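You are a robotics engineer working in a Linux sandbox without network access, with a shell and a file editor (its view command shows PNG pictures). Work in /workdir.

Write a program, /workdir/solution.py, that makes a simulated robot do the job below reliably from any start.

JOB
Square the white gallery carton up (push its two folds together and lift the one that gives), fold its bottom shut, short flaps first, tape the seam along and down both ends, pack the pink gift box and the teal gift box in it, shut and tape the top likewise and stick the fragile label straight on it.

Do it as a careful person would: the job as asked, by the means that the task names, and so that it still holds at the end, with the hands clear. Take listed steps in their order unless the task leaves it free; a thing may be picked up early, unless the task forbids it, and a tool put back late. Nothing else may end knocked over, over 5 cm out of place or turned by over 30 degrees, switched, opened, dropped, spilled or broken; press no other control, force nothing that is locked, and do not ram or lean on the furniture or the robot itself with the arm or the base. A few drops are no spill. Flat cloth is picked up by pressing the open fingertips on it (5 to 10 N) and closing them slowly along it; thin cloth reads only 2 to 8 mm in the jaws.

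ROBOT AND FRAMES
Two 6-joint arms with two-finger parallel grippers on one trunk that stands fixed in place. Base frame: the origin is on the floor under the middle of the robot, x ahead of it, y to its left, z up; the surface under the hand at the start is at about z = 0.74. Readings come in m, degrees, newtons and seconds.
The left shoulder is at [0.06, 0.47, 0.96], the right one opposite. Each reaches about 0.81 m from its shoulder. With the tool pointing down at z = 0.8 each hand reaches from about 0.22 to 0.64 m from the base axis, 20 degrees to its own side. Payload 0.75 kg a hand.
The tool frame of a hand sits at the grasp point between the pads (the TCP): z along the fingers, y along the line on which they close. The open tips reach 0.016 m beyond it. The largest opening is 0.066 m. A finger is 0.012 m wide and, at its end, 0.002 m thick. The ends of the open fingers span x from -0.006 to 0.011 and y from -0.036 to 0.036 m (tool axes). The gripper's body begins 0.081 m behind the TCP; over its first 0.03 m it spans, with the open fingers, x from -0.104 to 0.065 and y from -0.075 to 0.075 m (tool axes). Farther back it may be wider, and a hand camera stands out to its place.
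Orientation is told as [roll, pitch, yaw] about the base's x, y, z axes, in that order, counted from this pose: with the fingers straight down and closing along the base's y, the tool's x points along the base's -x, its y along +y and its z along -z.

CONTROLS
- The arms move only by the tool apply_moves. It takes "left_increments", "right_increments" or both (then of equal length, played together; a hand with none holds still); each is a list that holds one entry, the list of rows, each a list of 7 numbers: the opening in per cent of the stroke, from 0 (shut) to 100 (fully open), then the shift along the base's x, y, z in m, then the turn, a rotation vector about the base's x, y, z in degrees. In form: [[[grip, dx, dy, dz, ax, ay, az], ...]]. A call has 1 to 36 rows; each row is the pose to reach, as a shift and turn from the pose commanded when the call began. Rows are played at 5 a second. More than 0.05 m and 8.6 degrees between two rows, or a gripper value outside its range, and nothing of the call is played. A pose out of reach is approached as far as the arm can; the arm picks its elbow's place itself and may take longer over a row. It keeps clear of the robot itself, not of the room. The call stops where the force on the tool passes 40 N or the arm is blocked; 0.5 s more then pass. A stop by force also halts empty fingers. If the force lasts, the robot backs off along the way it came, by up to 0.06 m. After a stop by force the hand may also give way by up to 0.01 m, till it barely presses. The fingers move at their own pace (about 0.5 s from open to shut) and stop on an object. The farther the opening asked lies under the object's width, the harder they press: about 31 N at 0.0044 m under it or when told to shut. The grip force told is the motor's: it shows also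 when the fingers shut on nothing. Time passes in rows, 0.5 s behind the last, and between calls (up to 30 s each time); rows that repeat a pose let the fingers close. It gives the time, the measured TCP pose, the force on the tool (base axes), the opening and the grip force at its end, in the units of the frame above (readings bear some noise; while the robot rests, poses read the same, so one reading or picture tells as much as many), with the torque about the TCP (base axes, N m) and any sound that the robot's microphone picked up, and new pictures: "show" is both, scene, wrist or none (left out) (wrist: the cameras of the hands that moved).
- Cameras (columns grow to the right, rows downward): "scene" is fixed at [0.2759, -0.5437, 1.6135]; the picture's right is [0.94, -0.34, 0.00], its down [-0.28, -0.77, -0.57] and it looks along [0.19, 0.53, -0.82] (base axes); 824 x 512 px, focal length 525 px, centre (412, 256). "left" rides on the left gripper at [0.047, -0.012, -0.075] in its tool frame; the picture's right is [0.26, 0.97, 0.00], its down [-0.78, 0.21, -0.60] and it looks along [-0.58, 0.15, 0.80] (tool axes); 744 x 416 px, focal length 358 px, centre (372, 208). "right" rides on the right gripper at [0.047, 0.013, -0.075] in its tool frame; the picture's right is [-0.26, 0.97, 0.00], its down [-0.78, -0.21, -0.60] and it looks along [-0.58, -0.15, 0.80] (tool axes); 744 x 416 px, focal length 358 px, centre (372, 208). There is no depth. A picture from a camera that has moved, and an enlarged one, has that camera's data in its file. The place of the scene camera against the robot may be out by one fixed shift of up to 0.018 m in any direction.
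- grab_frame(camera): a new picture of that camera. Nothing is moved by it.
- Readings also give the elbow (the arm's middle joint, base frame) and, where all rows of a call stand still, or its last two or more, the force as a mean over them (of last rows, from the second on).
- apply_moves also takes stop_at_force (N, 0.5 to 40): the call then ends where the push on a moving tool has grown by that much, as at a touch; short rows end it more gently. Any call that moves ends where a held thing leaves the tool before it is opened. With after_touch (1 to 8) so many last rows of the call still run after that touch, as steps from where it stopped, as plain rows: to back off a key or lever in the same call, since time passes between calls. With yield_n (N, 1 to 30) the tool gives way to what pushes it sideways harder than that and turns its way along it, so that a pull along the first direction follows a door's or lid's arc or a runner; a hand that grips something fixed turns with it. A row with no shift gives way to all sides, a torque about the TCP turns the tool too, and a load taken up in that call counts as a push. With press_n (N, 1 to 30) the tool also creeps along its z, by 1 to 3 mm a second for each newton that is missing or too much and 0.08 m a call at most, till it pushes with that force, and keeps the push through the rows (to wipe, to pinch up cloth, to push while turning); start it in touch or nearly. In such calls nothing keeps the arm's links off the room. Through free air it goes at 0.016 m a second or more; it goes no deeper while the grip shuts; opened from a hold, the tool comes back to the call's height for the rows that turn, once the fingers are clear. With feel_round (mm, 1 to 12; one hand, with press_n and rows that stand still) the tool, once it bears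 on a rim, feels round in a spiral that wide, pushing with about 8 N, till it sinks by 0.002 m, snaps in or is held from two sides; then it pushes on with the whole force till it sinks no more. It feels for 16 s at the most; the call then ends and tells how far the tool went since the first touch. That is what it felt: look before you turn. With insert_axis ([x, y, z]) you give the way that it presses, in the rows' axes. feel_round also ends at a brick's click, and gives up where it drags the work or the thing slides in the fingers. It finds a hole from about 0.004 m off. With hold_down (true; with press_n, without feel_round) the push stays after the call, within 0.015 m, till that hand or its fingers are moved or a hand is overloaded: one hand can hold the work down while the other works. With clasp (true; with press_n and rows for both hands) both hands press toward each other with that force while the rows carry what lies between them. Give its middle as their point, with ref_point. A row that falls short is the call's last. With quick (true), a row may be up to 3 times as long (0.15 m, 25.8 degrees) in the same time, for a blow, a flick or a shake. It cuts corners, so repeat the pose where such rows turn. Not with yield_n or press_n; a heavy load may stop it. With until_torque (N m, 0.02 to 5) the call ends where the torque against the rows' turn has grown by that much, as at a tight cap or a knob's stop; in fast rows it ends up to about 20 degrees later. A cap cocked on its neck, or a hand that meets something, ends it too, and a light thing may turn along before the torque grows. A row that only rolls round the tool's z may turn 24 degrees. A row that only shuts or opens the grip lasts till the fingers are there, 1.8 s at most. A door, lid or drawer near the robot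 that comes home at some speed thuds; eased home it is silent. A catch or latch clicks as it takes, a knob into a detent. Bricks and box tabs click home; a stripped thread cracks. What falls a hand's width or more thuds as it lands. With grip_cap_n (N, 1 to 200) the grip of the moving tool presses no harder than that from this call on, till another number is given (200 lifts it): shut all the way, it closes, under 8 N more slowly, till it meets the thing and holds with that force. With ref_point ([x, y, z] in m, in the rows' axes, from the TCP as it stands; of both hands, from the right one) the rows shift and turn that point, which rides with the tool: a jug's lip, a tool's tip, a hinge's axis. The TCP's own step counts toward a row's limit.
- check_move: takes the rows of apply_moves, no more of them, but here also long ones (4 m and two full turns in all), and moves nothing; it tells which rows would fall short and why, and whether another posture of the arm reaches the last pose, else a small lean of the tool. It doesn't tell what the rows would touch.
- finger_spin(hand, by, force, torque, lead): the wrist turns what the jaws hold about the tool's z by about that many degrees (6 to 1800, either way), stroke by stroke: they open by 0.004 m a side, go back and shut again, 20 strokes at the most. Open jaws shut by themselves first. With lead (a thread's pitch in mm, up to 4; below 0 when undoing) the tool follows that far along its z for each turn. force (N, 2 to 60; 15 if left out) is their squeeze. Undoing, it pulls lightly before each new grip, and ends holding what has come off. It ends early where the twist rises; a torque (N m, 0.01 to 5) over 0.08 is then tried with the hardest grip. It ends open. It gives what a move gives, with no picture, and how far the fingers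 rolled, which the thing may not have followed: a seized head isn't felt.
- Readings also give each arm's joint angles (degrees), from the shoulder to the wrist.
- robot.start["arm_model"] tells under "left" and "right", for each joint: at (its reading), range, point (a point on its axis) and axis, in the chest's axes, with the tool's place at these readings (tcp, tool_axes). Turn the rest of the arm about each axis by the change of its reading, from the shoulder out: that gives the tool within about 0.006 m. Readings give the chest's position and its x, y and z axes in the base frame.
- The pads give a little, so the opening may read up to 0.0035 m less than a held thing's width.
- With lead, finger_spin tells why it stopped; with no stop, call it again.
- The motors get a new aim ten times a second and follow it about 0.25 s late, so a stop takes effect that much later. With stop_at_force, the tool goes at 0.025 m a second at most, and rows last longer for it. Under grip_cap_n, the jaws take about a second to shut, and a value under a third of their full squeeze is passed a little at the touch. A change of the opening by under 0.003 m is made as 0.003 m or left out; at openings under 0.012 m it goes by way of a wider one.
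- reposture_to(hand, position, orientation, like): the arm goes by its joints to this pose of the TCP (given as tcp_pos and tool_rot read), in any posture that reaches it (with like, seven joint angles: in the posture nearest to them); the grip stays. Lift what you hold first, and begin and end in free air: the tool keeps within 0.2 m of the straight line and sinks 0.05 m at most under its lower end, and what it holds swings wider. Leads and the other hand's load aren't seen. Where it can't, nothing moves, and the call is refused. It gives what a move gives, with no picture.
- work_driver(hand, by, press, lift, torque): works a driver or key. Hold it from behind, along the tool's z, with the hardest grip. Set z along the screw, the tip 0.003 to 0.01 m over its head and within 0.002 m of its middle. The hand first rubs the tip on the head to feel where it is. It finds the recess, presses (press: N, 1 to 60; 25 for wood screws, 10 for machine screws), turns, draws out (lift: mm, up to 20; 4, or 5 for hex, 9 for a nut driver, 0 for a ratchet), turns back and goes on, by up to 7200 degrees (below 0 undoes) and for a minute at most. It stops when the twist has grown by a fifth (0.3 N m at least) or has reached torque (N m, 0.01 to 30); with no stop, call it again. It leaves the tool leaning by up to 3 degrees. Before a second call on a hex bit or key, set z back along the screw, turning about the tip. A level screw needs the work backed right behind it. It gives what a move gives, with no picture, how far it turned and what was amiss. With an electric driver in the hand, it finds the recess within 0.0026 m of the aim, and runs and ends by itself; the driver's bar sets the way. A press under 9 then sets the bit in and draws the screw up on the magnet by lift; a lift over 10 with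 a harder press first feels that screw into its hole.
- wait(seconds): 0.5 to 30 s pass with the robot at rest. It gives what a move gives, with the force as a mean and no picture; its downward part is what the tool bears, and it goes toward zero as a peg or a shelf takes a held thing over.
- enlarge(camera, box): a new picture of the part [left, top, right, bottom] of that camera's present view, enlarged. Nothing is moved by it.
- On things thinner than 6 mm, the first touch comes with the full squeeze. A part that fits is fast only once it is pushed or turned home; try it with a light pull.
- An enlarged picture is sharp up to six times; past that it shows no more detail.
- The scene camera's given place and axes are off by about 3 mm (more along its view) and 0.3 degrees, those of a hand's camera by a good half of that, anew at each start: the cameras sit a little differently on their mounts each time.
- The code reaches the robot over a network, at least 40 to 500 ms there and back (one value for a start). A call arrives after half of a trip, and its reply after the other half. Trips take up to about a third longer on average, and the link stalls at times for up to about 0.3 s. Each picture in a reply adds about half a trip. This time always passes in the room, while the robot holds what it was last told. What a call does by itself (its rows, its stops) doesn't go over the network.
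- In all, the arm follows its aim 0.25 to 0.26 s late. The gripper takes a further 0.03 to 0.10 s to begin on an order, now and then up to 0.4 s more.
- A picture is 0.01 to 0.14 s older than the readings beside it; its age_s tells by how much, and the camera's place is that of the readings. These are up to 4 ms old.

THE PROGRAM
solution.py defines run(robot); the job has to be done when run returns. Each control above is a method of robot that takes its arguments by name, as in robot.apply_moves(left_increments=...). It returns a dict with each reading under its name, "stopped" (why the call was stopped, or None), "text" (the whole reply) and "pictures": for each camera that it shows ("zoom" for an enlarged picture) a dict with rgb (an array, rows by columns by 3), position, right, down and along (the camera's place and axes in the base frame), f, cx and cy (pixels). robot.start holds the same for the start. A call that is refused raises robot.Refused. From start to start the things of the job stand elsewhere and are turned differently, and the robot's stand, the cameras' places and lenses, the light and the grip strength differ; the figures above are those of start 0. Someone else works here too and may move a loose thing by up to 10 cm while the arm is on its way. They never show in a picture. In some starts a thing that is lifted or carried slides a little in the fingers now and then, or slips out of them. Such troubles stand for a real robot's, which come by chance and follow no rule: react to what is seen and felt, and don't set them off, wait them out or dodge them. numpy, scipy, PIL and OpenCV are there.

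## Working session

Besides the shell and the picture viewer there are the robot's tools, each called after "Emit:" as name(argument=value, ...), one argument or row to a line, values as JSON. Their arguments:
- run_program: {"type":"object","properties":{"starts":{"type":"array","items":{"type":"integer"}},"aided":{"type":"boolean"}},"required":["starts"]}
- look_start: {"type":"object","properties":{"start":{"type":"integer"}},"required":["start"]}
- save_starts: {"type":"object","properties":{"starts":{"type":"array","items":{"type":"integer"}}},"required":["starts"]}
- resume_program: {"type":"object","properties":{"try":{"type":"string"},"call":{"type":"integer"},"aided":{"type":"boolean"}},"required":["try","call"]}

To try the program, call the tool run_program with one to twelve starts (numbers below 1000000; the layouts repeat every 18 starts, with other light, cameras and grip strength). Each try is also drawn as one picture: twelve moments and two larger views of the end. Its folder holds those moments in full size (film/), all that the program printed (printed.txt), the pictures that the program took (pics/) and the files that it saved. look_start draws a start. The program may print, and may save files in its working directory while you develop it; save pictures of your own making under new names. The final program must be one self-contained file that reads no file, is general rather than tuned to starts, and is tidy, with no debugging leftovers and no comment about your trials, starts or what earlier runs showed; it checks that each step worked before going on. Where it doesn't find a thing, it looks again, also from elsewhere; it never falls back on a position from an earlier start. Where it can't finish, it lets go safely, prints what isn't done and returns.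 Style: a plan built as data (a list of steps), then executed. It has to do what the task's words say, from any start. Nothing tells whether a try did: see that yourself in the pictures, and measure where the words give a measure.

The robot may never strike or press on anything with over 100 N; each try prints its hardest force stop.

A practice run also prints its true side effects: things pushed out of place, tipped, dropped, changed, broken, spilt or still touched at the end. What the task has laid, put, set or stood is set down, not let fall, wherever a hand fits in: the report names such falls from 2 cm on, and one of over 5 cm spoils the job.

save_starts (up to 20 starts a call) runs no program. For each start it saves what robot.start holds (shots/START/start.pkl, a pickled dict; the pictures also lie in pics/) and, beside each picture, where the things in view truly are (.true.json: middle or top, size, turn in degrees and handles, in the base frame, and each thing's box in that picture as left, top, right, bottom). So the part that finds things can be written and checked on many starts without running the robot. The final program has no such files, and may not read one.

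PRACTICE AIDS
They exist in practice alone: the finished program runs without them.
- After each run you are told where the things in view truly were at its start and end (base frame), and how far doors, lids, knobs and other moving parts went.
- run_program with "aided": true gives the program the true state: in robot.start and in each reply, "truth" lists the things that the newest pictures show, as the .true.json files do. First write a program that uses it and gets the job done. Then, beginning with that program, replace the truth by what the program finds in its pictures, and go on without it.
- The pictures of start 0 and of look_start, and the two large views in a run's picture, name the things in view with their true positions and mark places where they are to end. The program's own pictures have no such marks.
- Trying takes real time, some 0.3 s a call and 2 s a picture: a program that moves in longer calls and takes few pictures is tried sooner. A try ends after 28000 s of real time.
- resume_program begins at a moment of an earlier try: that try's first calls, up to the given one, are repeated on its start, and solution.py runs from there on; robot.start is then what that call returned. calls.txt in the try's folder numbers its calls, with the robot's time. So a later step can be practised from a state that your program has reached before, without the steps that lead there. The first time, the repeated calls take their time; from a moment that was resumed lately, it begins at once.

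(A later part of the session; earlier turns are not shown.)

```bash
cd /workdir; cat src/n_tape.py src/o_pack.py src/p_job.py
```

```text
# ------------------------------------------------------------------- taping

GUN_GRIP = vec(-0.042, -0.017, 0)
GUN_SLANTS = [(lean, pitch) for lean in (0, 7, -7) for pitch in (35, 44, 27, 19, 10)]    # of the hand that takes it
GUN_SUNK = Frame(GUN_GRIP, aimed(0, 54, 180))    # lifted, the gun sinks till its handle meets the hand
GUN_PLAY = 0.005, 0.001, 0.005, 1, 5, 3    # how far it may shift and turn in the fingers
GUN_TWISTED = 0.0243    # the opening of the fingers
TRAILING = 18    # with this lean the roller follows the hand like a caster
GUN_PARKED = -0.54    # no farther left than this, it is clear of the carton's way
OVER_END, OVER_TOP = LENGTH / 2 + CARD + ROLLER_RADIUS, LID + ROLLER_RADIUS    # the roller's axis, in touch


class Taping(Folding):
    """Runs a strip up the far end wall, along the seam and down the near end wall."""

    def __init__(self, robot):
        super().__init__(robot)
        self.gun_home = None
        self.strips = {'bottom': 0, 'top': 0}    # each further strip is pressed on harder

    def take_gun(self):
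        def taking_the_gun(lean, pitch):
            grip = self.things['gun'].frame @ Frame(GUN_GRIP, rx(lean) @ aimed(0, pitch, 180))
            return [backed(grip, 0.07), grip, grip + Z * 0.06, grip + Z * 0.15]

        if 'gun' not in self.things:
            return
        path = taking_the_gun(*self.close_in('gun', Way('right', taking_the_gun, GUN_SLANTS, STROKE))[0])
        self.gun_home = self.gun_home or self.things['gun'].frame
        self.go('right', path[1], 0.015)
        self.settle('right')
        self.take('right', 'gun', (0.016, 0.025), 16)
        self.go('right', path[2:], 0.012)
        self.go('right', 0.0, hold=2, options={'grip_cap_n': FULL_GRIP})
        self.hold('right', 'gun', self.held['right'].thing, GUN_SUNK)

    def see_gun(self):
        _, gun, grip = self.held['right']
        self.hold('right', 'gun', gun, grip + Y * (GUN_GRIP[1] - grip.p[1]))
        return self.see_held('right', GUN_PLAY, ('scene', 'left'), (0, -10, 10, -20))

    def lay_gun(self, place):
        """The nose touches down first, and the handle turns level in the fingers."""
        def laying_the_gun(lean, pitch):
            grip = place @ Frame(self.held['right'].grip.p * vec(1, 1, 0), rx(lean) @ aimed(0, pitch, 180))
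            return [grip + Z * 0.15, grip + Z * 0.06, grip + Z * 0.002, backed(grip, 0.07)]

        path = laying_the_gun(*self.approach('right', laying_the_gun, GUN_SLANTS, None, ('table',)))
        self.go('right', path[1:3], 0.008, hold=2, options={'grip_cap_n': 16})
        self.release('right', STROKE, place)
        self.go('right', path[3])

    def gun_is_home(self):
        return self.see('gun').frame.near(self.gun_home, 0.025, 12)

    def return_gun(self):
        self.take_gun()
        self.lay_gun(self.gun_home)

    def is_taped(self):
        """Each short piece of the strip has to show in some view; the tape's gloss can hide it from one."""
        if not self.strips[self.end]:
            return False
        frame = self.see('carton').level()
        pieces = ([frame @ Frame(vec(x, 0, LID)) for x in np.linspace(-0.094, 0.094, 12)]
                  + [frame @ Frame(vec(way * (LENGTH / 2 + CARD), 0, z), ry(90 * way))
                     for way in (-1, 1) for z in (0.008, 0.025, 0.041)])
        points = np.array([piece(grid((-0.003, 0.003), (-0.015, 0.015), 0.006)) for piece in pieces])
        taped = np.zeros(len(pieces), bool)
        for camera, way in (('scene', 0), ('right', -1), ('left', 1)):
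            if camera == 'scene':
                self.clear_view(points.reshape(-1, 3))
                view = self.picture(camera, 'carton', points.reshape(-1, 3))
            else:
                view = self.look(camera, 'carton', frame(0.08 * way, 0, 0.04), 0.24, frame.R @ unit(Z + X * way), 20)
                self.rest(camera)
            facing = np.array([unit(view.frame.p - piece.p) @ piece.R[:, 2] > 0.35 for piece in pieces])
            shown = view.shows(points.reshape(-1, 3)).reshape(points.shape[:2])
            taped |= facing & ((shown * view.likeness('tape', view.project(points))).mean(1) > 0.7)
            print('tape', camera, ''.join('#' if t else '.' for t in taped))
            if taped[:12].sum() < 4:
                self.least_fold(LONG)
                break
        return taped.all()

    def tape(self):
        def hold(roll, pitch, height=0.0):
            frame = self.things['carton'].frame
            return placed(frame(0.066, 0, LID + height), frame.R @ aimed(180, pitch, roll), TIP)

        def holding_the_flaps(*option):
            return [hold(*option, height) for height in (0.075, 0.03, 0)]

        self.take_gun()
        self.rest('right')
        where, = self.close_in('carton', Way('left', holding_the_flaps, [
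            (roll, pitch) for pitch in (45, 55) for roll in (0, 180)], STROKE))
        self.go('left', [hold(*where, 0.04), hold(*where, 0.015)], 0.005)
        self.press('left', hold(*where), -Z * 14)
        if abs(self.things['carton'].frame.local(self.pose('left')(TIP))[2] - LID) > 0.008:
            raise Trouble('the long flaps are not held down')
        self.expect_flaps({side: 90 for side in LONG})
        self.glance('carton', 'left')
        self.strips[self.end] += 1
        for leg in (self.tape_far_wall, self.tape_seam, self.tape_near_wall):
            try:
                leg(min(1.4, 0.8 + 0.2 * self.strips[self.end]))
            except Slipped:
                raise
            except Trouble:
                with contextlib.suppress(Trouble):
                    self.come_off(0.015, OVER_TOP + 0.015)
                raise
        self.lift_off('left', 0.06)
        self.rest('left')
        home = self.gun_home
        self.lay_gun(home + Y * min(0, GUN_PARKED - home.p[1]) if self.end == 'bottom' else home)

    def nose(self, x, z, lean, twist=0, force=Z * 0):
        """The hand that has the gun's roller at this place of the carton, pushing with this force.
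        The gun leans toward the near end; under load it twists in the fingers."""
        frame, grip = self.things['carton'].level(), self.held['right'].grip
        gun = placed(vec(x, 0, z), ry(lean) @ np.column_stack([-Z, -X, Y]), GUN_ROLLER)
        hand = frame @ gun @ grip.turned(rz(-twist), grip.p)
        return self.pressing('right', hand, frame.R @ force, grip.local(GUN_ROLLER)) if force.any() else hand

    def roller(self, twist=0):
        """Where the roller is, in the carton's frame."""
        grip = self.held['right'].grip
        return self.things['carton'].level().local(self.pose('right')(grip.turned(rz(-twist), grip.p).local(GUN_ROLLER)))

    def roll(self, *frames):
        """Moves the gun in short pieces; the fingers are forced open if it catches."""
        for frame in frames:
            self.go('right', frame, 0.004, turn=3)
            if self.width('right') > GUN_TWISTED:
                raise Trouble('the gun has caught on the carton')

    def roll_to(self, x, z, lean, twist, force):
        """Rolls to a place under load, and makes up what the arm misses it by along the face."""
        aim = place = vec(x, 0, z)
        for _ in range(3):
            self.roll(self.nose(aim[0], aim[2], lean, twist, force))
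            miss = (place - self.roller(twist)) * np.abs(np.cross(unit(force), Y))
            if np.abs(miss).max() < 0.004:
                return
            aim = aim + np.clip(0.8 * miss, -0.01, 0.01)

    def hover(self, *place):
        """Brings the roller exactly to a place in the air."""
        self.see_gun()
        self.roll(self.nose(*place))
        self.settle('right')

    def come_off(self, outward, height):
        """Takes the roller from where it truly is out from a wall, and up to this height."""
        (x, _, z), pose, frame = self.roller(), self.pose('right'), self.things['carton'].level()
        outward *= np.sign(x) * (abs(x) > LENGTH / 2 and z < OVER_TOP)
        self.go('right', [pose + frame.R @ vec(outward, 0, up) for up in (0.004, max(0.01, height - z))], 0.006)

    def steepest(self, path, leans):
        """The first of these leans at which the right hand follows the path with ease."""
        ranking = self.choose('right', path, [(lean,) for lean in leans], None, ('carton', 'left'), free_start=False)
        return max((lean for score, (lean,), _ in ranking if score > min(0.4, 0.9 * ranking[0][0])), key=abs)

    def tape_far_wall(self, push):
        def starting_the_strip(lean):
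            return [self.nose(-OVER_END - 0.025, 0.025, lean), self.nose(-OVER_END - 0.006, -0.002, lean),
                    self.nose(-OVER_END, 0.05, lean, 3), self.nose(-0.1, OVER_TOP, 0), self.nose(0, OVER_TOP, TRAILING)]

        lean = self.steepest(starting_the_strip, range(-58, -36, 3))
        self.approach('right', starting_the_strip, [(lean,)], None, ('carton', 'left'))
        if not self.see_gun():
            raise Trouble('the gun was not seen in the hand')
        self.hover(-OVER_END - 0.006, 0, lean)
        for z in (0.002, 0.023, 0.04):
            self.roll_to(-OVER_END, z, lean, 2.5, X * 7 * push)
        self.come_off(0.004, OVER_TOP + 0.008)
        self.roll(self.nose(-OVER_END, OVER_TOP + 0.014, -25), self.nose(-0.095, OVER_TOP + 0.016, TRAILING))

    def tape_seam(self, push):
        """Halfway, the tape holds the flaps, and the left hand makes way."""
        def along(*xs):
            self.roll(*[self.nose(x, top, TRAILING, 0, force) for x in xs])

        self.hover(-0.086, OVER_TOP + 0.006, TRAILING)
        self.roll(self.nose(-0.086, OVER_TOP - 0.008, TRAILING))
        top, force = np.clip(self.roller()[2], OVER_TOP - 0.008, OVER_TOP + 0.004), -Z * 10 * push
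        self.roll_to(-0.092, top, TRAILING, 0.5, force)
        if self.roller()[2] < top - 0.008:
            raise Trouble('the gun has run off the carton')
        along(-0.07, -0.038, -0.005)
        self.go('left', [self.pose('left') + self.things['carton'].level().R @ vec(x, 0, z)
                         for x, z in ((0, 0.005), (0.02, 0.025))], 0.01)
        self.rest('left')
        along(0.03, 0.065)
        self.roll_to(0.095, top, TRAILING, 0.5, force)
        self.roll(self.nose(0.098, top + 0.01, 35))

    def steady_carton(self, lean):
        """The left hand presses on the carton beside the tape, clear of the gun's way down the near wall.
        Its fingers stand on edge; their thin ends would dig into the card."""
        frame = self.things['carton'].level()

        def steadying_the_carton(x, y, yaw, pitch, roll):
            steady = placed(frame(x, y, LID), frame.R @ aimed(yaw, pitch, roll), TIP)
            return [steady + Z * 0.03, steady]

        way = [self.nose(OVER_END, z, angle) for z, angle in ((0.05, lean), (0, lean), (0, 35))]
        swept = [self.own_boxes('right', q) for q in self.arms['right'].follow([self.aim('right')] + way, self.goal['right'])]
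        with self.keeping_clear(swept):
            _, steady = steadying_the_carton(*self.approach('left', steadying_the_carton, list(itertools.product(
                (0.05, 0.025, 0), (-0.045, -0.052), (130, 120, 140), (50, 60), (180, 0))), 0.0))
        self.go('left', steady + Z * 0.008, 0.01)
        self.press('left', steady, -Z * 14)

    def tape_near_wall(self, push):
        """The roller sets in as high as it holds without climbing the corner. At the end the gun tips back onto its blade."""
        def ending_the_strip(lean):
            return [self.nose(OVER_END + 0.008, z, lean) for z in (OVER_TOP + 0.008, 0)]

        lean, force = self.steepest(ending_the_strip, range(75, 50, -3)), -X * 8 * push
        self.roll(self.nose(0.105, OVER_TOP + 0.008, lean), self.nose(OVER_END + 0.008, OVER_TOP, lean))
        self.steady_carton(lean)
        self.hover(OVER_END + 0.006, 0.05, lean)
        for top in (0.044, 0.037, 0.03, 0.023):
            self.roll(self.nose(OVER_END + 0.006, top, lean), self.nose(OVER_END - 0.003, top, lean),
                      self.nose(OVER_END, top, lean, -1.5, force))
            if self.roller(-1.5)[0] > OVER_END - 0.011:
                break
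            self.roll(self.nose(OVER_END - 0.015, OVER_TOP, lean), self.nose(OVER_END + 0.008, OVER_TOP, lean))
        for z in (top - 0.018, top - 0.038):
            self.roll_to(OVER_END, z, lean, -2, force)
        self.roll(*[self.nose(OVER_END, z, angle, 0, -X * 2) for angle in (lean, 35)])
        self.go('right', [self.nose(OVER_END + 0.03, z, 30), self.nose(OVER_END + 0.03, 0.12, 20)], 0.01)


# --------------------------------------------------------- packing and label

GENTLE_GRIP = 12
GIFT_PLAY = 0.005, 0.001, 0.005, 1, 5, 1    # how far a gift box may shift and turn in the fingers
FLOOR = -0.045    # the inside of the shut bottom, in the carton's frame
RELAY_PLACES = [Frame(vec(x, y, TABLE_TOP), rz(-55))    # both hands reach these
                for x, y in ((0.41, -0.05), (0.38, -0.05), (0.35, -0.07))]
LABEL_PINCH = 0.017


def gift_grip(turn, pitch, along, depth):
    return placed(rz(turn) @ vec(along, 0, GIFT[2] - depth), aimed(turn, pitch), TIP)


class Packing(Taping):
    """Puts the gift boxes crosswise on the carton's floor, and the label on its top."""

    def __init__(self, robot):
        super().__init__(robot)
        self.contents = {}    # gift box: its place along the carton
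        self.label_state = 'waiting'    # then 'laid', then 'pressed'
        self.label_hold = None          # the hand's yaw and roll against the label

    def in_carton(self, name):
        return (np.abs(self.things['carton'].frame.local(self.things[name].frame.p)[:2]) < vec(LENGTH, WIDTH) / 2).all()

    def is_packed(self, name):
        carton = self.see('carton')
        if self.in_carton(name):
            floor = carton.frame(grid((-0.09, 0.09), (-0.06, 0.06), 0.005) + Z * (FLOOR + GIFT[2]))
            view = self.look('right', name, floor.mean(0), 0.3, Z, 15)
            self.rest('right')
            share = view.likeness(self.things[name].colour, view.project(floor)[None]).mean()
            print('share', name, round(share, 2))
            if share > 0.08:
                fit = self.match(self.things[name], [view])
                box = self.things.pop(name)
                self.contents[name] = carton.frame.local((fit.thing if fit.sure() else box).frame.p)[0]
                return True
        self.see(name)
        return False

    def pack(self, name):
        """Puts a gift box in; where it cannot be taken for that, it is first brought to a better place."""
        for move in (self.put_in, self.relay):
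            try:
                return move(name)
            except NoPosture:
                if self.held:
                    raise
        self.drag(name)

    def hand_for(self, name):
        return 'left' if self.things[name].frame.p[1] > -0.12 else 'right'

    def drag(self, name):
        """Presses a fingertip on a gift box's lid and draws the box toward the robot, clear of its neighbours."""
        def drawing_a_box(yaw, pitch, way):
            frame = touching(self.things[name].frame(0, 0, GIFT[2]), aimed(yaw, pitch))
            return [frame + Z * 0.06, frame, frame + rz(way) @ X * 0.05]

        def options():
            frame = self.things[name].frame
            ways = [way for way in (180, 210, 150, 240, 120, 270, 90)
                    if self.room(name, [frame + rz(way) @ X * shift for shift in (0.025, 0.05)]) > 0.004]
            return [(-yaw * self.arms[h].side, pitch, way) for way in ways[:2] for pitch in (30, 45, 60) for yaw in (45, 20, 70)]

        h = self.hand_for(name)
        _, start, end = drawing_a_box(*self.close_in(name, Way(h, drawing_a_box, options, 0.0))[0])
        self.go(h, start + Z * 0.004, 0.008)
        self.press(h, start, -Z * 6)
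        self.go(h, [self.pressing(h, frame, 2 * unit(end.p - start.p) - Z * 6) for frame in (start, end)], 0.005, hold=1)
        self.lift_off(h)
        self.things[name] = self.things[name].at(self.things[name].frame + (end.p - start.p))

    def take_gift(self, h, name, above, grip):
        self.go(h, above.toward(grip, 0.55))
        self.settle(h)
        self.go(h, grip, 0.01)
        self.take(h, name, (GIFT[1] - 0.006, GIFT[1] + 0.003), GENTLE_GRIP)

    def relay(self, name):
        """Moves a gift box to where the right hand can take it."""
        def relaying_a_box(turn, pitch, along, place):
            grip = gift_grip(turn, pitch, along, 0.02)
            here, there = self.things[name].frame @ grip, place @ Frame(Z * 0, rz(-turn)) @ grip
            over = [here.toward(there, t) + Z * 0.045 for t in np.linspace(0, 1, 5)]
            return [here + Z * 0.06, here, *over, there + Z * 0.001, there + Z * 0.06]

        def options():
            return [(turn, pitch, along, place) for place in RELAY_PLACES if self.room(name, [place]) > 0.012
                    for along in (0, -0.02, 0.02, -0.035, 0.035, -0.048, 0.048) for pitch in (20, 10, 30, 40, 55)
                    for turn in (0, 180)]

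        h = self.hand_for(name)
        path = relaying_a_box(*self.close_in(name, Way(h, relaying_a_box, options, STROKE))[0])
        self.take_gift(h, name, *path[:2])
        self.go(h, path[2:-2])
        self.go(h, path[-2], 0.008)
        self.release(h, STROKE)
        self.go(h, path[-1])

    def put_in(self, name):
        """The first box goes toward the end whose flap stands straighter, the second one beside it."""
        carton = self.things['carton']
        if self.contents:
            first, = self.contents.values()
            x = first - np.sign(first) * (GIFT[1] + 0.01)
        else:
            x = -0.042 if carton.flaps[0, 1] > carton.flaps[180, 1] else 0.042

        def inside(turn, x, height):
            return self.things['carton'].level() @ Frame(vec(x, 0, FLOOR + height), ry(-310 * x) @ rz(-90 - turn))

        def way_in(turn, grip):
            return [inside(turn, *place) @ grip for place in ((0, 0.19), (0, 0.05), (x, 0.045), (x, 0.008 + abs(x) / 7))]

        def packing_a_box(turn):
            grip = gift_grip(turn, 23, 0.035, 0.013)
            here = self.things[name].frame @ grip
            return [here + Z * 0.06, here, here + Z * 0.2] + way_in(turn, grip)

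        (turn,), = self.close_in(name, Way('right', packing_a_box, [(0,), (180,)], STROKE, ('carton',)))
        path = packing_a_box(turn)
        self.take_gift('right', name, *path[:2])
        self.go('right', path[2:4])
        self.settle('right')
        self.see_held('right', GIFT_PLAY, ('scene', 'right'), (0, -12, 12))
        self.adopt('carton', [self.picture('scene', 'carton', carton.edges()[0])])
        way = way_in(turn, self.held['right'].grip)
        self.go('right', way[0])
        self.settle('right')
        self.go('right', way[1], 0.01)
        self.go('right', way[2:], 0.005, turn=2)
        self.release('right', 0.062, inside(turn, x, 0))
        self.go('right', way[2::-1], 0.01)

    def label_place(self):
        """On the front flap, along the seam."""
        carton = self.things['carton']
        return carton.level() @ Frame(vec(0, 0.028 * sind(carton.front), LID), rz(180))

    def is_labelled(self):
        carton = self.see('carton')
        self.things['carton'] = carton.bent(dict.fromkeys(carton.flaps, 90)).at(carton.level()).on_table()
        if self.label_state == 'waiting':
            return False
        place = self.label_place()
        self.things['label'] = Thing(place + Z * 0.0015, LABEL_SHAPE, 'red', LABEL_BAND)
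        return self.see('label').frame.near(place, 0.03, 10)

    def lay_label(self):
        """Takes the label by the end that stands out of its feeder, lets the other end touch down and
        lowers it in an arc."""
        def pinch(yaw, pitch, roll):
            frame = self.things['feeder'].frame
            return placed(frame(LABEL_PINCH - LABEL_END, 0, 0), frame.R @ aimed(yaw, pitch, roll), TIP)

        def peeled(frame, share=1.0):
            return frame + self.things['feeder'].frame.R @ vec(-0.04, 0, 0.05) * share

        def taking_the_label(*option):
            return [backed(pinch(*option), 0.033), pinch(*option), peeled(pinch(*option))]

        def lay(yaw, roll, angle):
            place = self.label_place()
            point = X * LABEL_END + ry(angle) @ X * (LABEL_PINCH - 2 * LABEL_END + 0.001)
            return placed(place(point), place.R @ ry(25) @ aimed(yaw, 90, roll), TIP)

        def laying_the_label(*option):
            low = lay(*option, 5)
            return [lay(*option, 39) + Z * 0.05, lay(*option, 39), low, low - self.label_place().R[:, 0] * 0.035]

        if self.label_state != 'waiting':
            raise Trouble('the label does not lie straight on the carton')
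        if 'left' not in self.held:
            ways = self.choose('left', laying_the_label, [(yaw, roll) for yaw in (0, -10, 10, -20, 20) for roll in (90, -90)],
                               0.008, ('carton',))
            options = [(yaw, pitch, roll) for pitch in (80, 72) for _, (yaw, roll), _ in ways]
            option, = self.close_in('feeder', Way('left', taking_the_label, options, 0.024))
            self.go('left', pinch(*option), 0.01)
            self.settle('left')
            self.go('left', 0.0, hold=3, options={'grip_cap_n': FULL_GRIP})
            label = Thing(self.things['feeder'].frame, LABEL_SHAPE)
            self.hold('left', 'label', label, label.frame.inverse() @ self.aim('left'))
            self.label_hold = option[::2]
            self.go('left', peeled(pinch(*option), 0.22), 0.004)
            self.go('left', [peeled(pinch(*option)), peeled(pinch(*option)) + Z * 0.05], 0.008)
        hold = self.approach('left', laying_the_label, [self.label_hold], None, ('carton',))
        self.glance('carton', 'left')
        self.go('left', lay(*hold, 39) + Z * 0.012, 0.01)
        self.settle('left')
        self.go('left', [lay(*hold, angle) for angle in (39, 34, 28, 22, 16, 10)], 0.004)
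        self.settle('left', tries=1)
        self.go('left', lay(*hold, 5), 0.004)
        self.label_state = 'laid'
        self.release('left', 0.008, self.label_place())
        self.go('left', [lay(*hold, 5) + self.label_place().R @ vec(-back, 0, up)
                         for back, up in ((0.012, 0), (0.035, 0.003), (0.045, 0.03))], 0.003)

    def label_is_fast(self):
        return self.label_state == 'pressed' and self.is_labelled()

    def dab_label(self):
        def dab(yaw, pitch, roll, x, height=0.0):
            place = self.label_place()
            return touching(place(x, 0, height), place.R @ aimed(yaw, pitch, roll))

        def dabbing_the_label(*option):
            return [dab(*option, 0.04, 0.03), dab(*option, 0.04), dab(*option, -0.048)]

        where = self.approach('left', dabbing_the_label, [
            (yaw, pitch, roll) for pitch in (55, 45, 65, 35) for yaw in (0, -15, 15, -30, 30) for roll in (0, 180)],
            0.0, ('carton', 'label'))
        self.glance('carton', 'left')
        for x in (0.04, 0.01, -0.02, -0.048):
            self.go('left', [dab(*where, x, 0.018), dab(*where, x, 0.004), self.pressing('left', dab(*where, x), -Z * 6),
                             dab(*where, x, 0.018)], 0.004)
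        self.label_state = 'pressed'


# ------------------------------------------------------------------ the job

class Job(Packing):
    def __init__(self, robot):
        super().__init__(robot)
        self.calibrated = False
        self.things['clutter'] = Thing(Frame(Z * TABLE_TOP), CLUTTER_SHAPE)

    def is_calibrated(self):
        return self.calibrated

    def get_bearings(self):
        self.overview = self.view('scene', self.robot.start['pictures']['scene'])
        self.find_flat_carton()
        self.calibrated = self.calibrate()

    def all_found(self):
        return 'clutter' not in self.things

    def find_things(self):
        wanted = {name: Thing(Frame(Z * TABLE_TOP), GIFT_SHAPE, name.split()[0], GIFT_LID, 180) for name in GIFTS}
        wanted['gun'] = Gun(Frame(Z * 0)).on_table()
        wanted['feeder'] = Thing(Frame(Z * 0), FEEDER_SHAPE, 'grey').on_table()
        for name, thing in wanted.items():
            if name not in self.things:
                self.search(name, thing)
        del self.things['clutter']

    def recover(self, trouble=None):
        """Gets the hands clear and sets down what they hold, except the label while there is hope for it."""
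        for h in HANDS:
            if h in self.held and isinstance(trouble, Slipped):
                self.release(h, self.opening[h])
            elif h in self.held and self.held[h].name == 'carton':
                self.go(h, self.aim(h) - Z * (self.carried(h).boxes().lowest() - TABLE_TOP), 0.008)
                self.release(h, 0.03)
        for h in HANDS[::-1]:
            self.withdraw(h)
        for h, held in list(self.held.items()):
            if held.name == 'gun':
                self.lay_gun(held.thing.frame)
            elif held.name != 'label' or trouble is None:
                self.put_down(h, held.thing.frame)
            self.rest(h)

    def achieve(self, step):
        """Checks, acts and checks again, till the step's aim is met or its attempts are used up."""
        for attempt in range(step.attempts + 1):
            try:
                if step.check(self, *step.arguments):
                    return True
                if attempt < step.attempts:
                    step.act(self, *step.arguments)
                    for h in HANDS:
                        self.withdraw(h)
            except Trouble as trouble:
                print(f'{step.what}: {trouble}')
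                with contextlib.suppress(Trouble):
                    self.recover(trouble)
        return False


Step = namedtuple('Step', 'what check act arguments attempts', defaults=((), 4))


def shutting(end):
    return [Step(f'stand the carton with its {end} up', Job.stands, Job.stand, (end, FOLDING_PLACE), 6),
            Step(f'fold the short flaps of the {end}', Job.short_flaps_shut, Job.fold_short_flaps, (), 6),
            Step(f'fold the long flaps of the {end}', Job.long_flaps_folded, Job.fold_long_flaps),
            Step(f'tape the {end}', Job.is_taped, Job.tape)]


PLAN = [Step('find the carton and calibrate on it', Job.is_calibrated, Job.get_bearings),
        Step('find the other things', Job.all_found, Job.find_things),
        Step('square the carton up', Job.is_square, Job.square_up, (), 10),
        *shutting('bottom'),
        Step('turn the carton over', Job.stands, Job.stand, ('top', FILLING_PLACE), 8),
        *[Step(f'pack the {name}', Job.is_packed, Job.pack, (name,), 8) for name in GIFTS],
        *shutting('top'),
        Step('put the gun back', Job.gun_is_home, Job.return_gun),
        Step('lay the label on', Job.is_labelled, Job.lay_label),
        Step('press the label down', Job.label_is_fast, Job.dab_label)]


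def run(robot):
    job = Job(robot)
    for i, step in enumerate(PLAN):
        if not job.achieve(step):
            with contextlib.suppress(Trouble):
                job.recover()
            print('Not done: ' + '; '.join(later.what for later in PLAN[i:]))
            return
    print('The carton is packed, taped and labelled.')
```

```bash
cd /workdir; cat src/k_square.py src/l_turn.py src/m_fold.py
```

```text
# -------------------------------------------------------- squaring the carton

FLAT = -76    # under this skew, the carton counts as flat


class Squaring(Hands):
    """Opens the flat carton and sets it square."""

    def is_square(self):
        return abs(self.see('carton').skew) < 11

    def square_up(self):
        carton, place = self.things['carton'], self.handy_place()
        if carton.skew >= FLAT:
            with contextlib.suppress(NoPosture):
                return self.push_wall()
        elif carton.base().near(place, 0.014, 5):
            return self.lift_fold()
        try:
            self.slide(place, {'left': 0.03, 'right': 0.24})
        except NoPosture:
            self.slide(Frame(place.p, carton.base().R), {HANDS[int(carton.frame.p[1] < 0)]: 0.17})

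    def handy_place(self):
        """A place for the carton's base, near its own, with the open end toward the left arm and room to unfold."""
        carton = self.things['carton']
        ys = np.clip(max(carton.base().p[1], -0.1) + vec(0, -0.02, 0.02, -0.035, 0.04, -0.05, 0.07, -0.07), -0.17, -0.02)
        places = [Frame(vec(0.46, y, carton.base().p[2]), rz(np.interp(y, (-0.17, -0.02), (-23, -10)))) for y in ys]
        return max(places, key=lambda place: min(0.004, *(
            self.room('carton', [place @ shape.base().inverse() @ shape.frame], shape)
            for shape in (carton.sheared(-88), carton.sheared(45)))))

    def slide(self, place, spots):
        """Presses the lying carton flat and drags it; each hand's fingertip is so far from the left fold."""
        def on(base, angle, h, yaw, pitch, height=0.0):
            point = vec(-0.03 * (len(spots) - 1), LENGTH / 2 - max(0, spots[h] - WIDTH), CARD + height)
            return touching(base(point - rx(-angle) @ Y * min(spots[h], WIDTH)), base.R @ aimed(yaw, pitch))

        def sliding_the_carton(*option):
            base, angle = self.things['carton'].base(), self.things['carton'].skew + 90
            return [on(base, angle, *option, 0.04), on(base, angle, *option, 0.004), on(base, 0, *option), on(place, 0, *option)]

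        options = self.close_in('carton', *[Way(h, sliding_the_carton, [
            (h, -yaw * self.arms[h].side, pitch) for pitch in (25, 40, 55) for yaw in (45, 20, 70)], 0.0) for h in spots])
        carton = self.things['carton']
        base, angles = carton.base(), np.linspace(carton.skew + 90, 0, 5)
        self.move(0.008, **{o[0]: [on(base, angle, *o, 0.004) for angle in angles] for o in options})
        self.move(0.004, hold=1, **{o[0]: self.pressing(o[0], on(base, 0, *o), -Z * 8) for o in options})
        drags = {}
        for o in options:
            height = np.clip(self.pose(o[0]).p[2] - on(base, 0, *o).p[2], -0.005, 0.003)
            frames = [on(base.toward(place, t), 0, *o, height) for t in np.linspace(0, 1, 6)]
            way = frames[-1].p - frames[0].p
            force = 3 * way / (np.linalg.norm(way) + 0.01) - Z * 9
            drags[o[0]] = [self.pressing(o[0], frame, force) for frame in frames]
        self.move(0.005, 2, 1, **drags)
        self.move(0.008, **{o[0]: [self.pose(o[0]) + Z * 0.005] + [on(place, angle, *o, 0.02) for angle in angles[::-1]]
                            for o in options})
        self.things['carton'] = carton.at(place @ base.inverse() @ carton.frame)

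    def scoop(self, x, angle, radius=0.127, out=0.004):
        """The right hand, with its lower finger under the wall that rises at this angle to the free fold."""
        base = self.things['carton'].base()
        point = vec(x, -LENGTH / 2, 0) + rx(-angle) @ vec(0, -radius, -out)
        return placed(base(point), base.R @ rx(45) @ DOWN, fingertip(-1))

    def lift_fold(self):
        """The left hand holds the lower layer down by the ledge that its longer flap leaves;
        the right one gets a finger under the fold that gives and swings it up toward the other."""
        def pin(roll, y, x, z):
            base = self.things['carton'].base()
            return touching(base(x - CREASE[0] - FLAP, y, z - CARD), base.R @ aimed(0, 42, roll))

        def under(radius, z):
            return self.scoop(-0.1, 0, radius, CARD - z)

        def pinning_the_ledge(*where):
            return [pin(*where, -0.016, 0.04), pin(*where, 0, 0.005)]

        def lifting_the_fold():
            return [under(0.155, 0.04), under(0.131, 0.001), self.scoop(-0.1, 35), self.scoop(-0.1, 70)]

        _, where = self.close_in('carton', Way('right', lifting_the_fold, [()], STROKE), Way(
            'left', pinning_the_ledge, [(roll, y) for y in (-0.02, -0.005, 0.01) for roll in (90, -90)], 0.0))
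        self.move(0.01, left=pin(*where, -0.015, 0.008), right=under(0.148, 0.008))
        self.settle('left', 'right')
        self.press('left', pin(*where, -0.015, 0), -Z * 4)
        self.feel_down('right', self.pressing('right', under(0.148, -0.001), -Z * 6, fingertip(-1)))
        left, right = self.tip_height('left'), self.pose('right')(fingertip(-1))[2] - TABLE_TOP
        self.move(0.004, left=pin(*where, -0.012, left + 0.006), right=under(0.146, right + 0.001))
        self.settle('left')
        self.go('left', pin(*where, 0.001, left + 0.006), 0.003, hold=1)
        self.press('left', self.pose('left') - Z * (self.tip_height('left') - left - 0.003), -Z * 4)
        print('ledge', mm([left, right]), round((self.tip_height('left') - left) * 1000, 1))
        if not 0.0015 < self.tip_height('left') - left < 0.0052:
            raise Trouble('the finger has missed the lower flap')
        self.go('right', under(0.13, right + 0.001), 0.003)
        self.go('right', [self.scoop(-0.1, angle) for angle in range(10, 71, 10)], 0.01, hold=3)
        self.go('right', [self.scoop(-0.1, angle) for angle in range(60, 14, -5)] + [self.scoop(-0.1, 15, 0.17)], 0.01)
        self.things['carton'] = self.things['carton'].sheared(-63)
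        self.lift_off('left', 0.015)
        self.go('left', pin(*where, -0.016, 0.04))

    def push_wall(self):
        """With the lower flap held down, pushes the short wall far past upright, since it springs back."""
        def pin(lean, pitch, roll, y, x=0.0, z=0.0):
            base = self.things['carton'].base()
            return touching(base(x - 0.111, y, z), base.R @ rx(-lean) @ aimed(0, pitch, roll))

        def holding_the_flap(*option):
            return [pin(*option, -0.022, 0.05), pin(*option, -0.014, 0.012), pin(*option)]

        def pushing_the_wall():
            start = self.things['carton'].skew + 90
            return ([self.scoop(-0.02, start, 0.15, 0.02), self.scoop(-0.02, start, 0.127, 0.015)]
                    + [self.scoop(-0.02, angle) for angle in np.linspace(start, 145, 20)])

        options = [(lean, pitch, roll, y) for y in (-0.02, 0, 0.02) for lean in (0, 12) for pitch in (48, 52)
                   for roll in (0, 90, -90)]
        where, _ = self.close_in('carton', Way('left', holding_the_flap, options, 0.0),
                                 Way('right', pushing_the_wall, [()], STROKE))
        self.go('left', [pin(*where, -0.014, 0.012), pin(*where, 0, 0.008)], 0.008)
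        self.press('left', pin(*where), -Z * 8)
        self.go('right', pushing_the_wall()[1:], 0.015)
        self.call('wait', seconds=4)
        self.go('right', [self.scoop(-0.02, angle) for angle in range(140, 74, -5)] + [self.scoop(-0.02, 75, 0.15, 0.04)], 0.012)
        self.things['carton'] = self.things['carton'].sheared(-5)
        self.lift_off('left', 0.012)
        self.go('left', pin(*where, -0.022, 0.05))


# --------------------------------------------------------- turning the carton

FOLDING_PLACE = Frame(vec(0.42, -0.15, 0), rz(133))    # where both hands reach all flaps and the whole seam
FILLING_PLACE = Frame(vec(0.44, -0.27, 0), rz(115))    # where the right hand reaches into it
LID = 0.053    # the outside of the shut flaps, above the carton's middle


class Turning(Squaring):
    """Stands the carton on either end at a place of work."""

    def __init__(self, robot):
        super().__init__(robot)
        self.end = 'bottom'    # the end toward which the carton's z points

    def stands(self, end, place):
        if end != self.end:
            self.end, self.things['carton'] = end, self.things['carton'].from_other_end()
        carton = self.things['carton'] = self.see('carton').facing(place.R[:, 0])
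        return carton.frame.near(place + Z * carton.frame.p[2], 0.012, 4)

    def stand(self, end, place):
        if self.things['carton'].frame.R[2, 2] < -0.7:
            self.tip_over()
        else:
            self.carry(place)

    def low_way(self, goal, clearance):
        """Frames that take the carton to the goal, just clear of the table."""
        carton = self.things['carton']
        return [carton.at(carton.frame.toward(goal, t)).on_table().frame + Z * clearance for t in np.linspace(0, 1, 9)]

    def carry(self, place):
        """Takes the carton by a flap and the wall under it, and stands it at the place."""
        clearance = 0.002 if self.things['carton'].frame.R[2, 2] > 0.7 else 0.025

        def carrying_the_carton(side, roll, lean, turn, slant=0):
            carton = self.things['carton']
            grip = carton.wall(side) @ Frame(Z * 0.056, rx(lean) @ tool_axes(-Z, X * roll))
            held = carton.frame.inverse() @ grip
            way = [frame @ held for frame in self.low_way(place @ Frame(Z * 0, rz(turn)), clearance)]
            down = way[-1] - Z * (clearance - 0.001)
            return [backed(grip, 0.1), grip] + way + [down, backed(down, 0.1)]

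        def options():
            carton = self.things['carton']
            sides = [side for side in LONG + SHORT if carton.wall(side).R[2, 0] > -0.5 and carton.flaps[side, 1] < 12]
            turns = [turn for turn in (0, 180) if self.room('carton', self.low_way(
                place @ Frame(Z * 0, rz(turn)), clearance)[2:]) > 0.005]
            return [(side, roll, lean, turn) for side in sides for lean in (0, 15, -15) for roll in (1, -1) for turn in turns]

        path = carrying_the_carton(*self.close_in('carton', Way('right', carrying_the_carton, options, 0.03))[0])
        self.go('right', path[1], 0.015)
        self.take('right', 'carton', (0.0005, 0.008))
        self.go('right', path[2:-2], 0.015, turn=4)
        self.go('right', path[-2], 0.006)
        self.release('right', 0.03)
        self.go('right', path[-1])

    def tip_over(self):
        """Lays the carton that stands on its open flaps on a long wall, those flaps toward the robot.
        The right hand pushes a short flap aside to take the near long flap by its end."""
        opening, inward = 0.028, 0.034

        def lower():
            return self.things['carton'].from_other_end().facing(FOLDING_PLACE.R[:, 0])

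        def steady(yaw, pitch, roll, height=0.0):
            frame = lower().frame
            return placed(frame(0, 0, LID + height), frame.R @ aimed(yaw, pitch, roll), TIP)

        def steadying_the_carton(*option):
            return [steady(*option, 0.04), steady(*option)]

        def at_flap(depth):
            carton = lower()
            y = carton.frame.local(carton.flap(90, -1)(0, 0, 0.04))[1]
            return placed(carton.frame(-0.1035 + depth, y, -0.096), carton.frame.R @ aimed(0, 55), LEAD)

        def way(x, y):
            turn = lower().frame.inverse() @ self.things['carton'].frame
            return self.low_way(Frame(vec(x, y, 0), rz(90) @ rx(90)) @ turn, 0.012)

        def tipping_the_carton(x, y):
            held = self.things['carton'].frame.inverse() @ at_flap(inward)
            frames = [frame @ held for frame in way(x, y)]
            down = frames[-1] - Z * 0.012
            return [at_flap(-0.025), at_flap(0), at_flap(inward)] + frames + [down, down - Y * 0.06]

        def options():
            return [(x, y) for y in (-0.1, -0.13, -0.16) for x in (0.46, 0.48) if self.room('carton', way(x, y)) > 0.008]

        place, where = self.close_in('carton', Way('right', tipping_the_carton, options, opening), Way(
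            'left', steadying_the_carton,
            [(yaw, pitch, roll) for pitch in (60, 45) for yaw in (180, 160) for roll in (0, 180)], 0.05))
        path = tipping_the_carton(*place)
        self.go('left', steady(*where, 0.004), 0.01)
        self.press('left', steady(*where), -Z * 15)
        self.go('right', path[2], 0.004, hold=1)
        self.settle('right')
        self.take('right', 'carton', (0.0005, 0.008))
        self.lift_off('left', 0.06)
        self.things['carton'] = self.carried('right')
        self.rest('left')
        self.go('right', path[3], 0.008)
        self.go('right', path[4:-2], 0.015, turn=4)
        self.go('right', path[-2], 0.008)
        self.release('right', opening)
        self.go('right', path[-1], 0.01)
        carton = self.things['carton']
        self.things['carton'] = carton.bent({(max(SHORT, key=lambda side: -carton.wall(side).p[1]), 1): 18})


# ------------------------------------------------------------ folding flaps

SHORT_SHUT = 85    # from here on, the long flaps pass over the short ones


class Folding(Turning):
    """Folds the upper flaps. Each has to go well past its place, since the card springs back."""

    def __init__(self, robot):
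        super().__init__(robot)
        self.overbend = {}    # (end, side): the angle to which that short flap was last pushed

    def expect_flaps(self, angles):
        self.things['carton'] = self.things['carton'].bent({(side, 1): angle for side, angle in angles.items()})

    def least_fold(self, sides, *hands):
        """Measures these upper flaps, whatever their angles, and gives the smaller one."""
        if not self.glance('carton', *hands):
            self.see('carton')
            self.glance('carton', *hands)
        carton = self.things['carton']
        for side in sides:
            angles = range(-6, 112 if side in SHORT else 91, 3)
            carton = max((carton.bent({(side, 1): angle}) for angle in angles), key=lambda c: evidence(c, self.views))
        self.things['carton'] = Fit(carton.varied, carton.spread, self.views, (0.005, 0.003)).thing
        return min(self.things['carton'].flaps[side, 1] for side in sides)

    def short_flaps_shut(self):
        frame = self.see('carton').frame
        if (self.end, 0) not in self.overbend:
            return False
        self.point_camera('left', frame(0, 0, CREASE[0]), 0.26, frame.R @ unit(Z + X), 20)
        return self.least_fold(SHORT, 'left') >= SHORT_SHUT

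    def fold_short_flaps(self):
        carton = self.things['carton']
        if self.end == 'bottom' and max(carton.flaps[side, 1] for side in SHORT) < 15:
            self.break_crease()
        else:
            self.squeeze_short_flaps()

    def break_crease(self):
        """Bends one short flap by a pinch; that keeps the open tube from shearing flat."""
        def pinch(side, roll, lean, angle):
            return self.things['carton'].flap(side, 1, angle) @ Frame(Z * 0.06, rx(lean) @ tool_axes(-Z, X * roll))

        def bending_a_flap(*option):
            start = self.things['carton'].flaps[option[0], 1]
            return [pinch(*option, start) + Z * 0.05] + [pinch(*option, a) for a in np.linspace(start, 50, 6)]

        where, = self.close_in('carton', Way('right', bending_a_flap, [
            (side, roll, lean) for lean in (0, 15, -15) for side in (180, 0) for roll in (1, -1)], 0.03))
        path = bending_a_flap(*where)
        self.go('right', path[1], 0.015)
        self.go('right', 0.0, hold=3, options={'grip_cap_n': 20})
        self.go('right', path[2:], 0.008, turn=4, hold=2)
        self.go('right', [pinch(*where, 40), pinch(*where, 28)], 0.008, turn=4)
        self.go('right', 0.03, hold=2)
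        self.go('right', backed(self.aim('right'), 0.06))
        self.expect_flaps({where[0]: 26})

    def squeeze_short_flaps(self):
        """Each hand pushes its flap in with one finger, then squeezes the crease between flap and wall."""
        sides, leans = {'right': 180, 'left': 0}, {'right': 0, 'left': 16}

        def at(h, angle, roll, out=0.0):
            def course(*values):
                return np.interp(angle, [0, 30, 60, 90, 110, 135, 160, 175], values)
            carton = self.things['carton']
            wall = carton.wall(sides[h])
            pitch = course(32, 25, 15, 8, 4, 0, 0, 0) + leans[h] * course(0.5, 0.6, 0.8, 1, 1, 1, 1, 1)
            R, opening = wall.R @ aimed(180, pitch, roll), course(50, 55, 63, 66, 65, 48, 20, 10) / 1000
            point = carton.flap(sides[h], 1, angle)(CARD / 2 + out + 0.002 * max(0, cosd(angle)), 0,
                                                    course(56, 56, 54, 50, 47, 42, 38, 36) / 1000)
            return placed(point - R[:, 0] * 0.01, R, fingertip(-np.sign(R[:, 1] @ wall.R[:, 0]), opening)), opening

        def pushing(h, angle):
            frame, opening = at(h, angle, rolls[h])
            return self.pressing(h, frame, -Z * 4 * sind(angle) * ramp(angle - start(h), 0, 20)), opening

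        def start(h):
            return self.things['carton'].flaps[sides[h], 1]

        def folding_a_short_flap(h, roll):
            return ([at(h, start(h), roll, 0.02)[0] + Z * (0.04 + 0.04 * sind(start(h)))]
                    + [at(h, angle, roll)[0] for angle in np.linspace(start(h), 175, 10)])

        if max(map(start, sides)) > 45:
            del sides[max(sides, key=start)]
        rolls = dict(self.close_in('carton', *[Way(h, folding_a_short_flap, [(h, 90), (h, -90)], 0.055, (other(h),))
                                               for h in sides]))
        ends = {}
        for h, side in sides.items():
            last = self.overbend.get((self.end, side))
            ends[h] = 163 if last is None else min(175, last + 2 * max(0, 89 - start(h)))
            self.overbend[self.end, side] = ends[h]
        self.move(0.01, **{h: at(h, start(h), rolls[h], 0.008) for h in sides})
        self.settle(*sides)
        self.move(0.006, hold=1, options={'grip_cap_n': FULL_GRIP},
                  **{h: [pushing(h, a) for a in np.linspace(start(h), ends[h], 30)] for h in sides})
        self.call('wait', seconds=9)
        self.move(0.01, hold=1, **{h: [at(h, a, rolls[h]) for a in np.linspace(ends[h], 75, 10)] for h in sides})
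        self.move(**{h: self.aim(h) + Z * 0.08 for h in sides})
        self.expect_flaps({side: 88 for side in sides.values()})

    def long_flaps_folded(self):
        return self.least_fold(LONG) > 36

    def fold_long_flaps(self):
        """Both hands lay the long flaps flat; they spring half open till the tape holds them."""
        sides = {'right': 90, 'left': 270}

        def at(h, angle, roll, yaw, out=0.0):
            carton = self.things['carton']
            point = carton.flap(sides[h], 1, angle)(CARD / 2 + 0.002 + out, 0, 0.056 - 0.008 * angle / 90)
            return placed(point, carton.wall(sides[h]).R @ aimed(180 + yaw, 55 - angle / 9, roll), TIP)

        def start(h):
            return self.things['carton'].flaps[sides[h], 1]

        def folding_a_long_flap(h, option):
            return [at(h, start(h), *option, 0.025) + Z * 0.02] + [at(h, a, *option) for a in np.linspace(start(h), 90, 7)]

        options = [(roll, yaw) for yaw in (0, 20, -20, 40, -40, 55, -55) for roll in (0, 90, -90, 180)]
        ways = dict(self.close_in('carton', *[Way(h, folding_a_long_flap, [(h, o) for o in options], 0.0, (other(h),))
                                              for h in sides]))
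        self.move(0.01, **{h: at(h, start(h), *ways[h], 0.006) for h in sides})
        self.settle(*sides)
        self.move(0.006, hold=1, **{h: [at(h, a, *ways[h]) for a in np.linspace(start(h), 92, 19)] for h in sides})
        self.call('wait', seconds=6)
        self.move(0.008, **{h: [at(h, a, *ways[h]) for a in range(90, 39, -10)] + [at(h, 40, *ways[h], 0.03)] for h in sides})
        self.expect_flaps({side: 46 for side in LONG})
```

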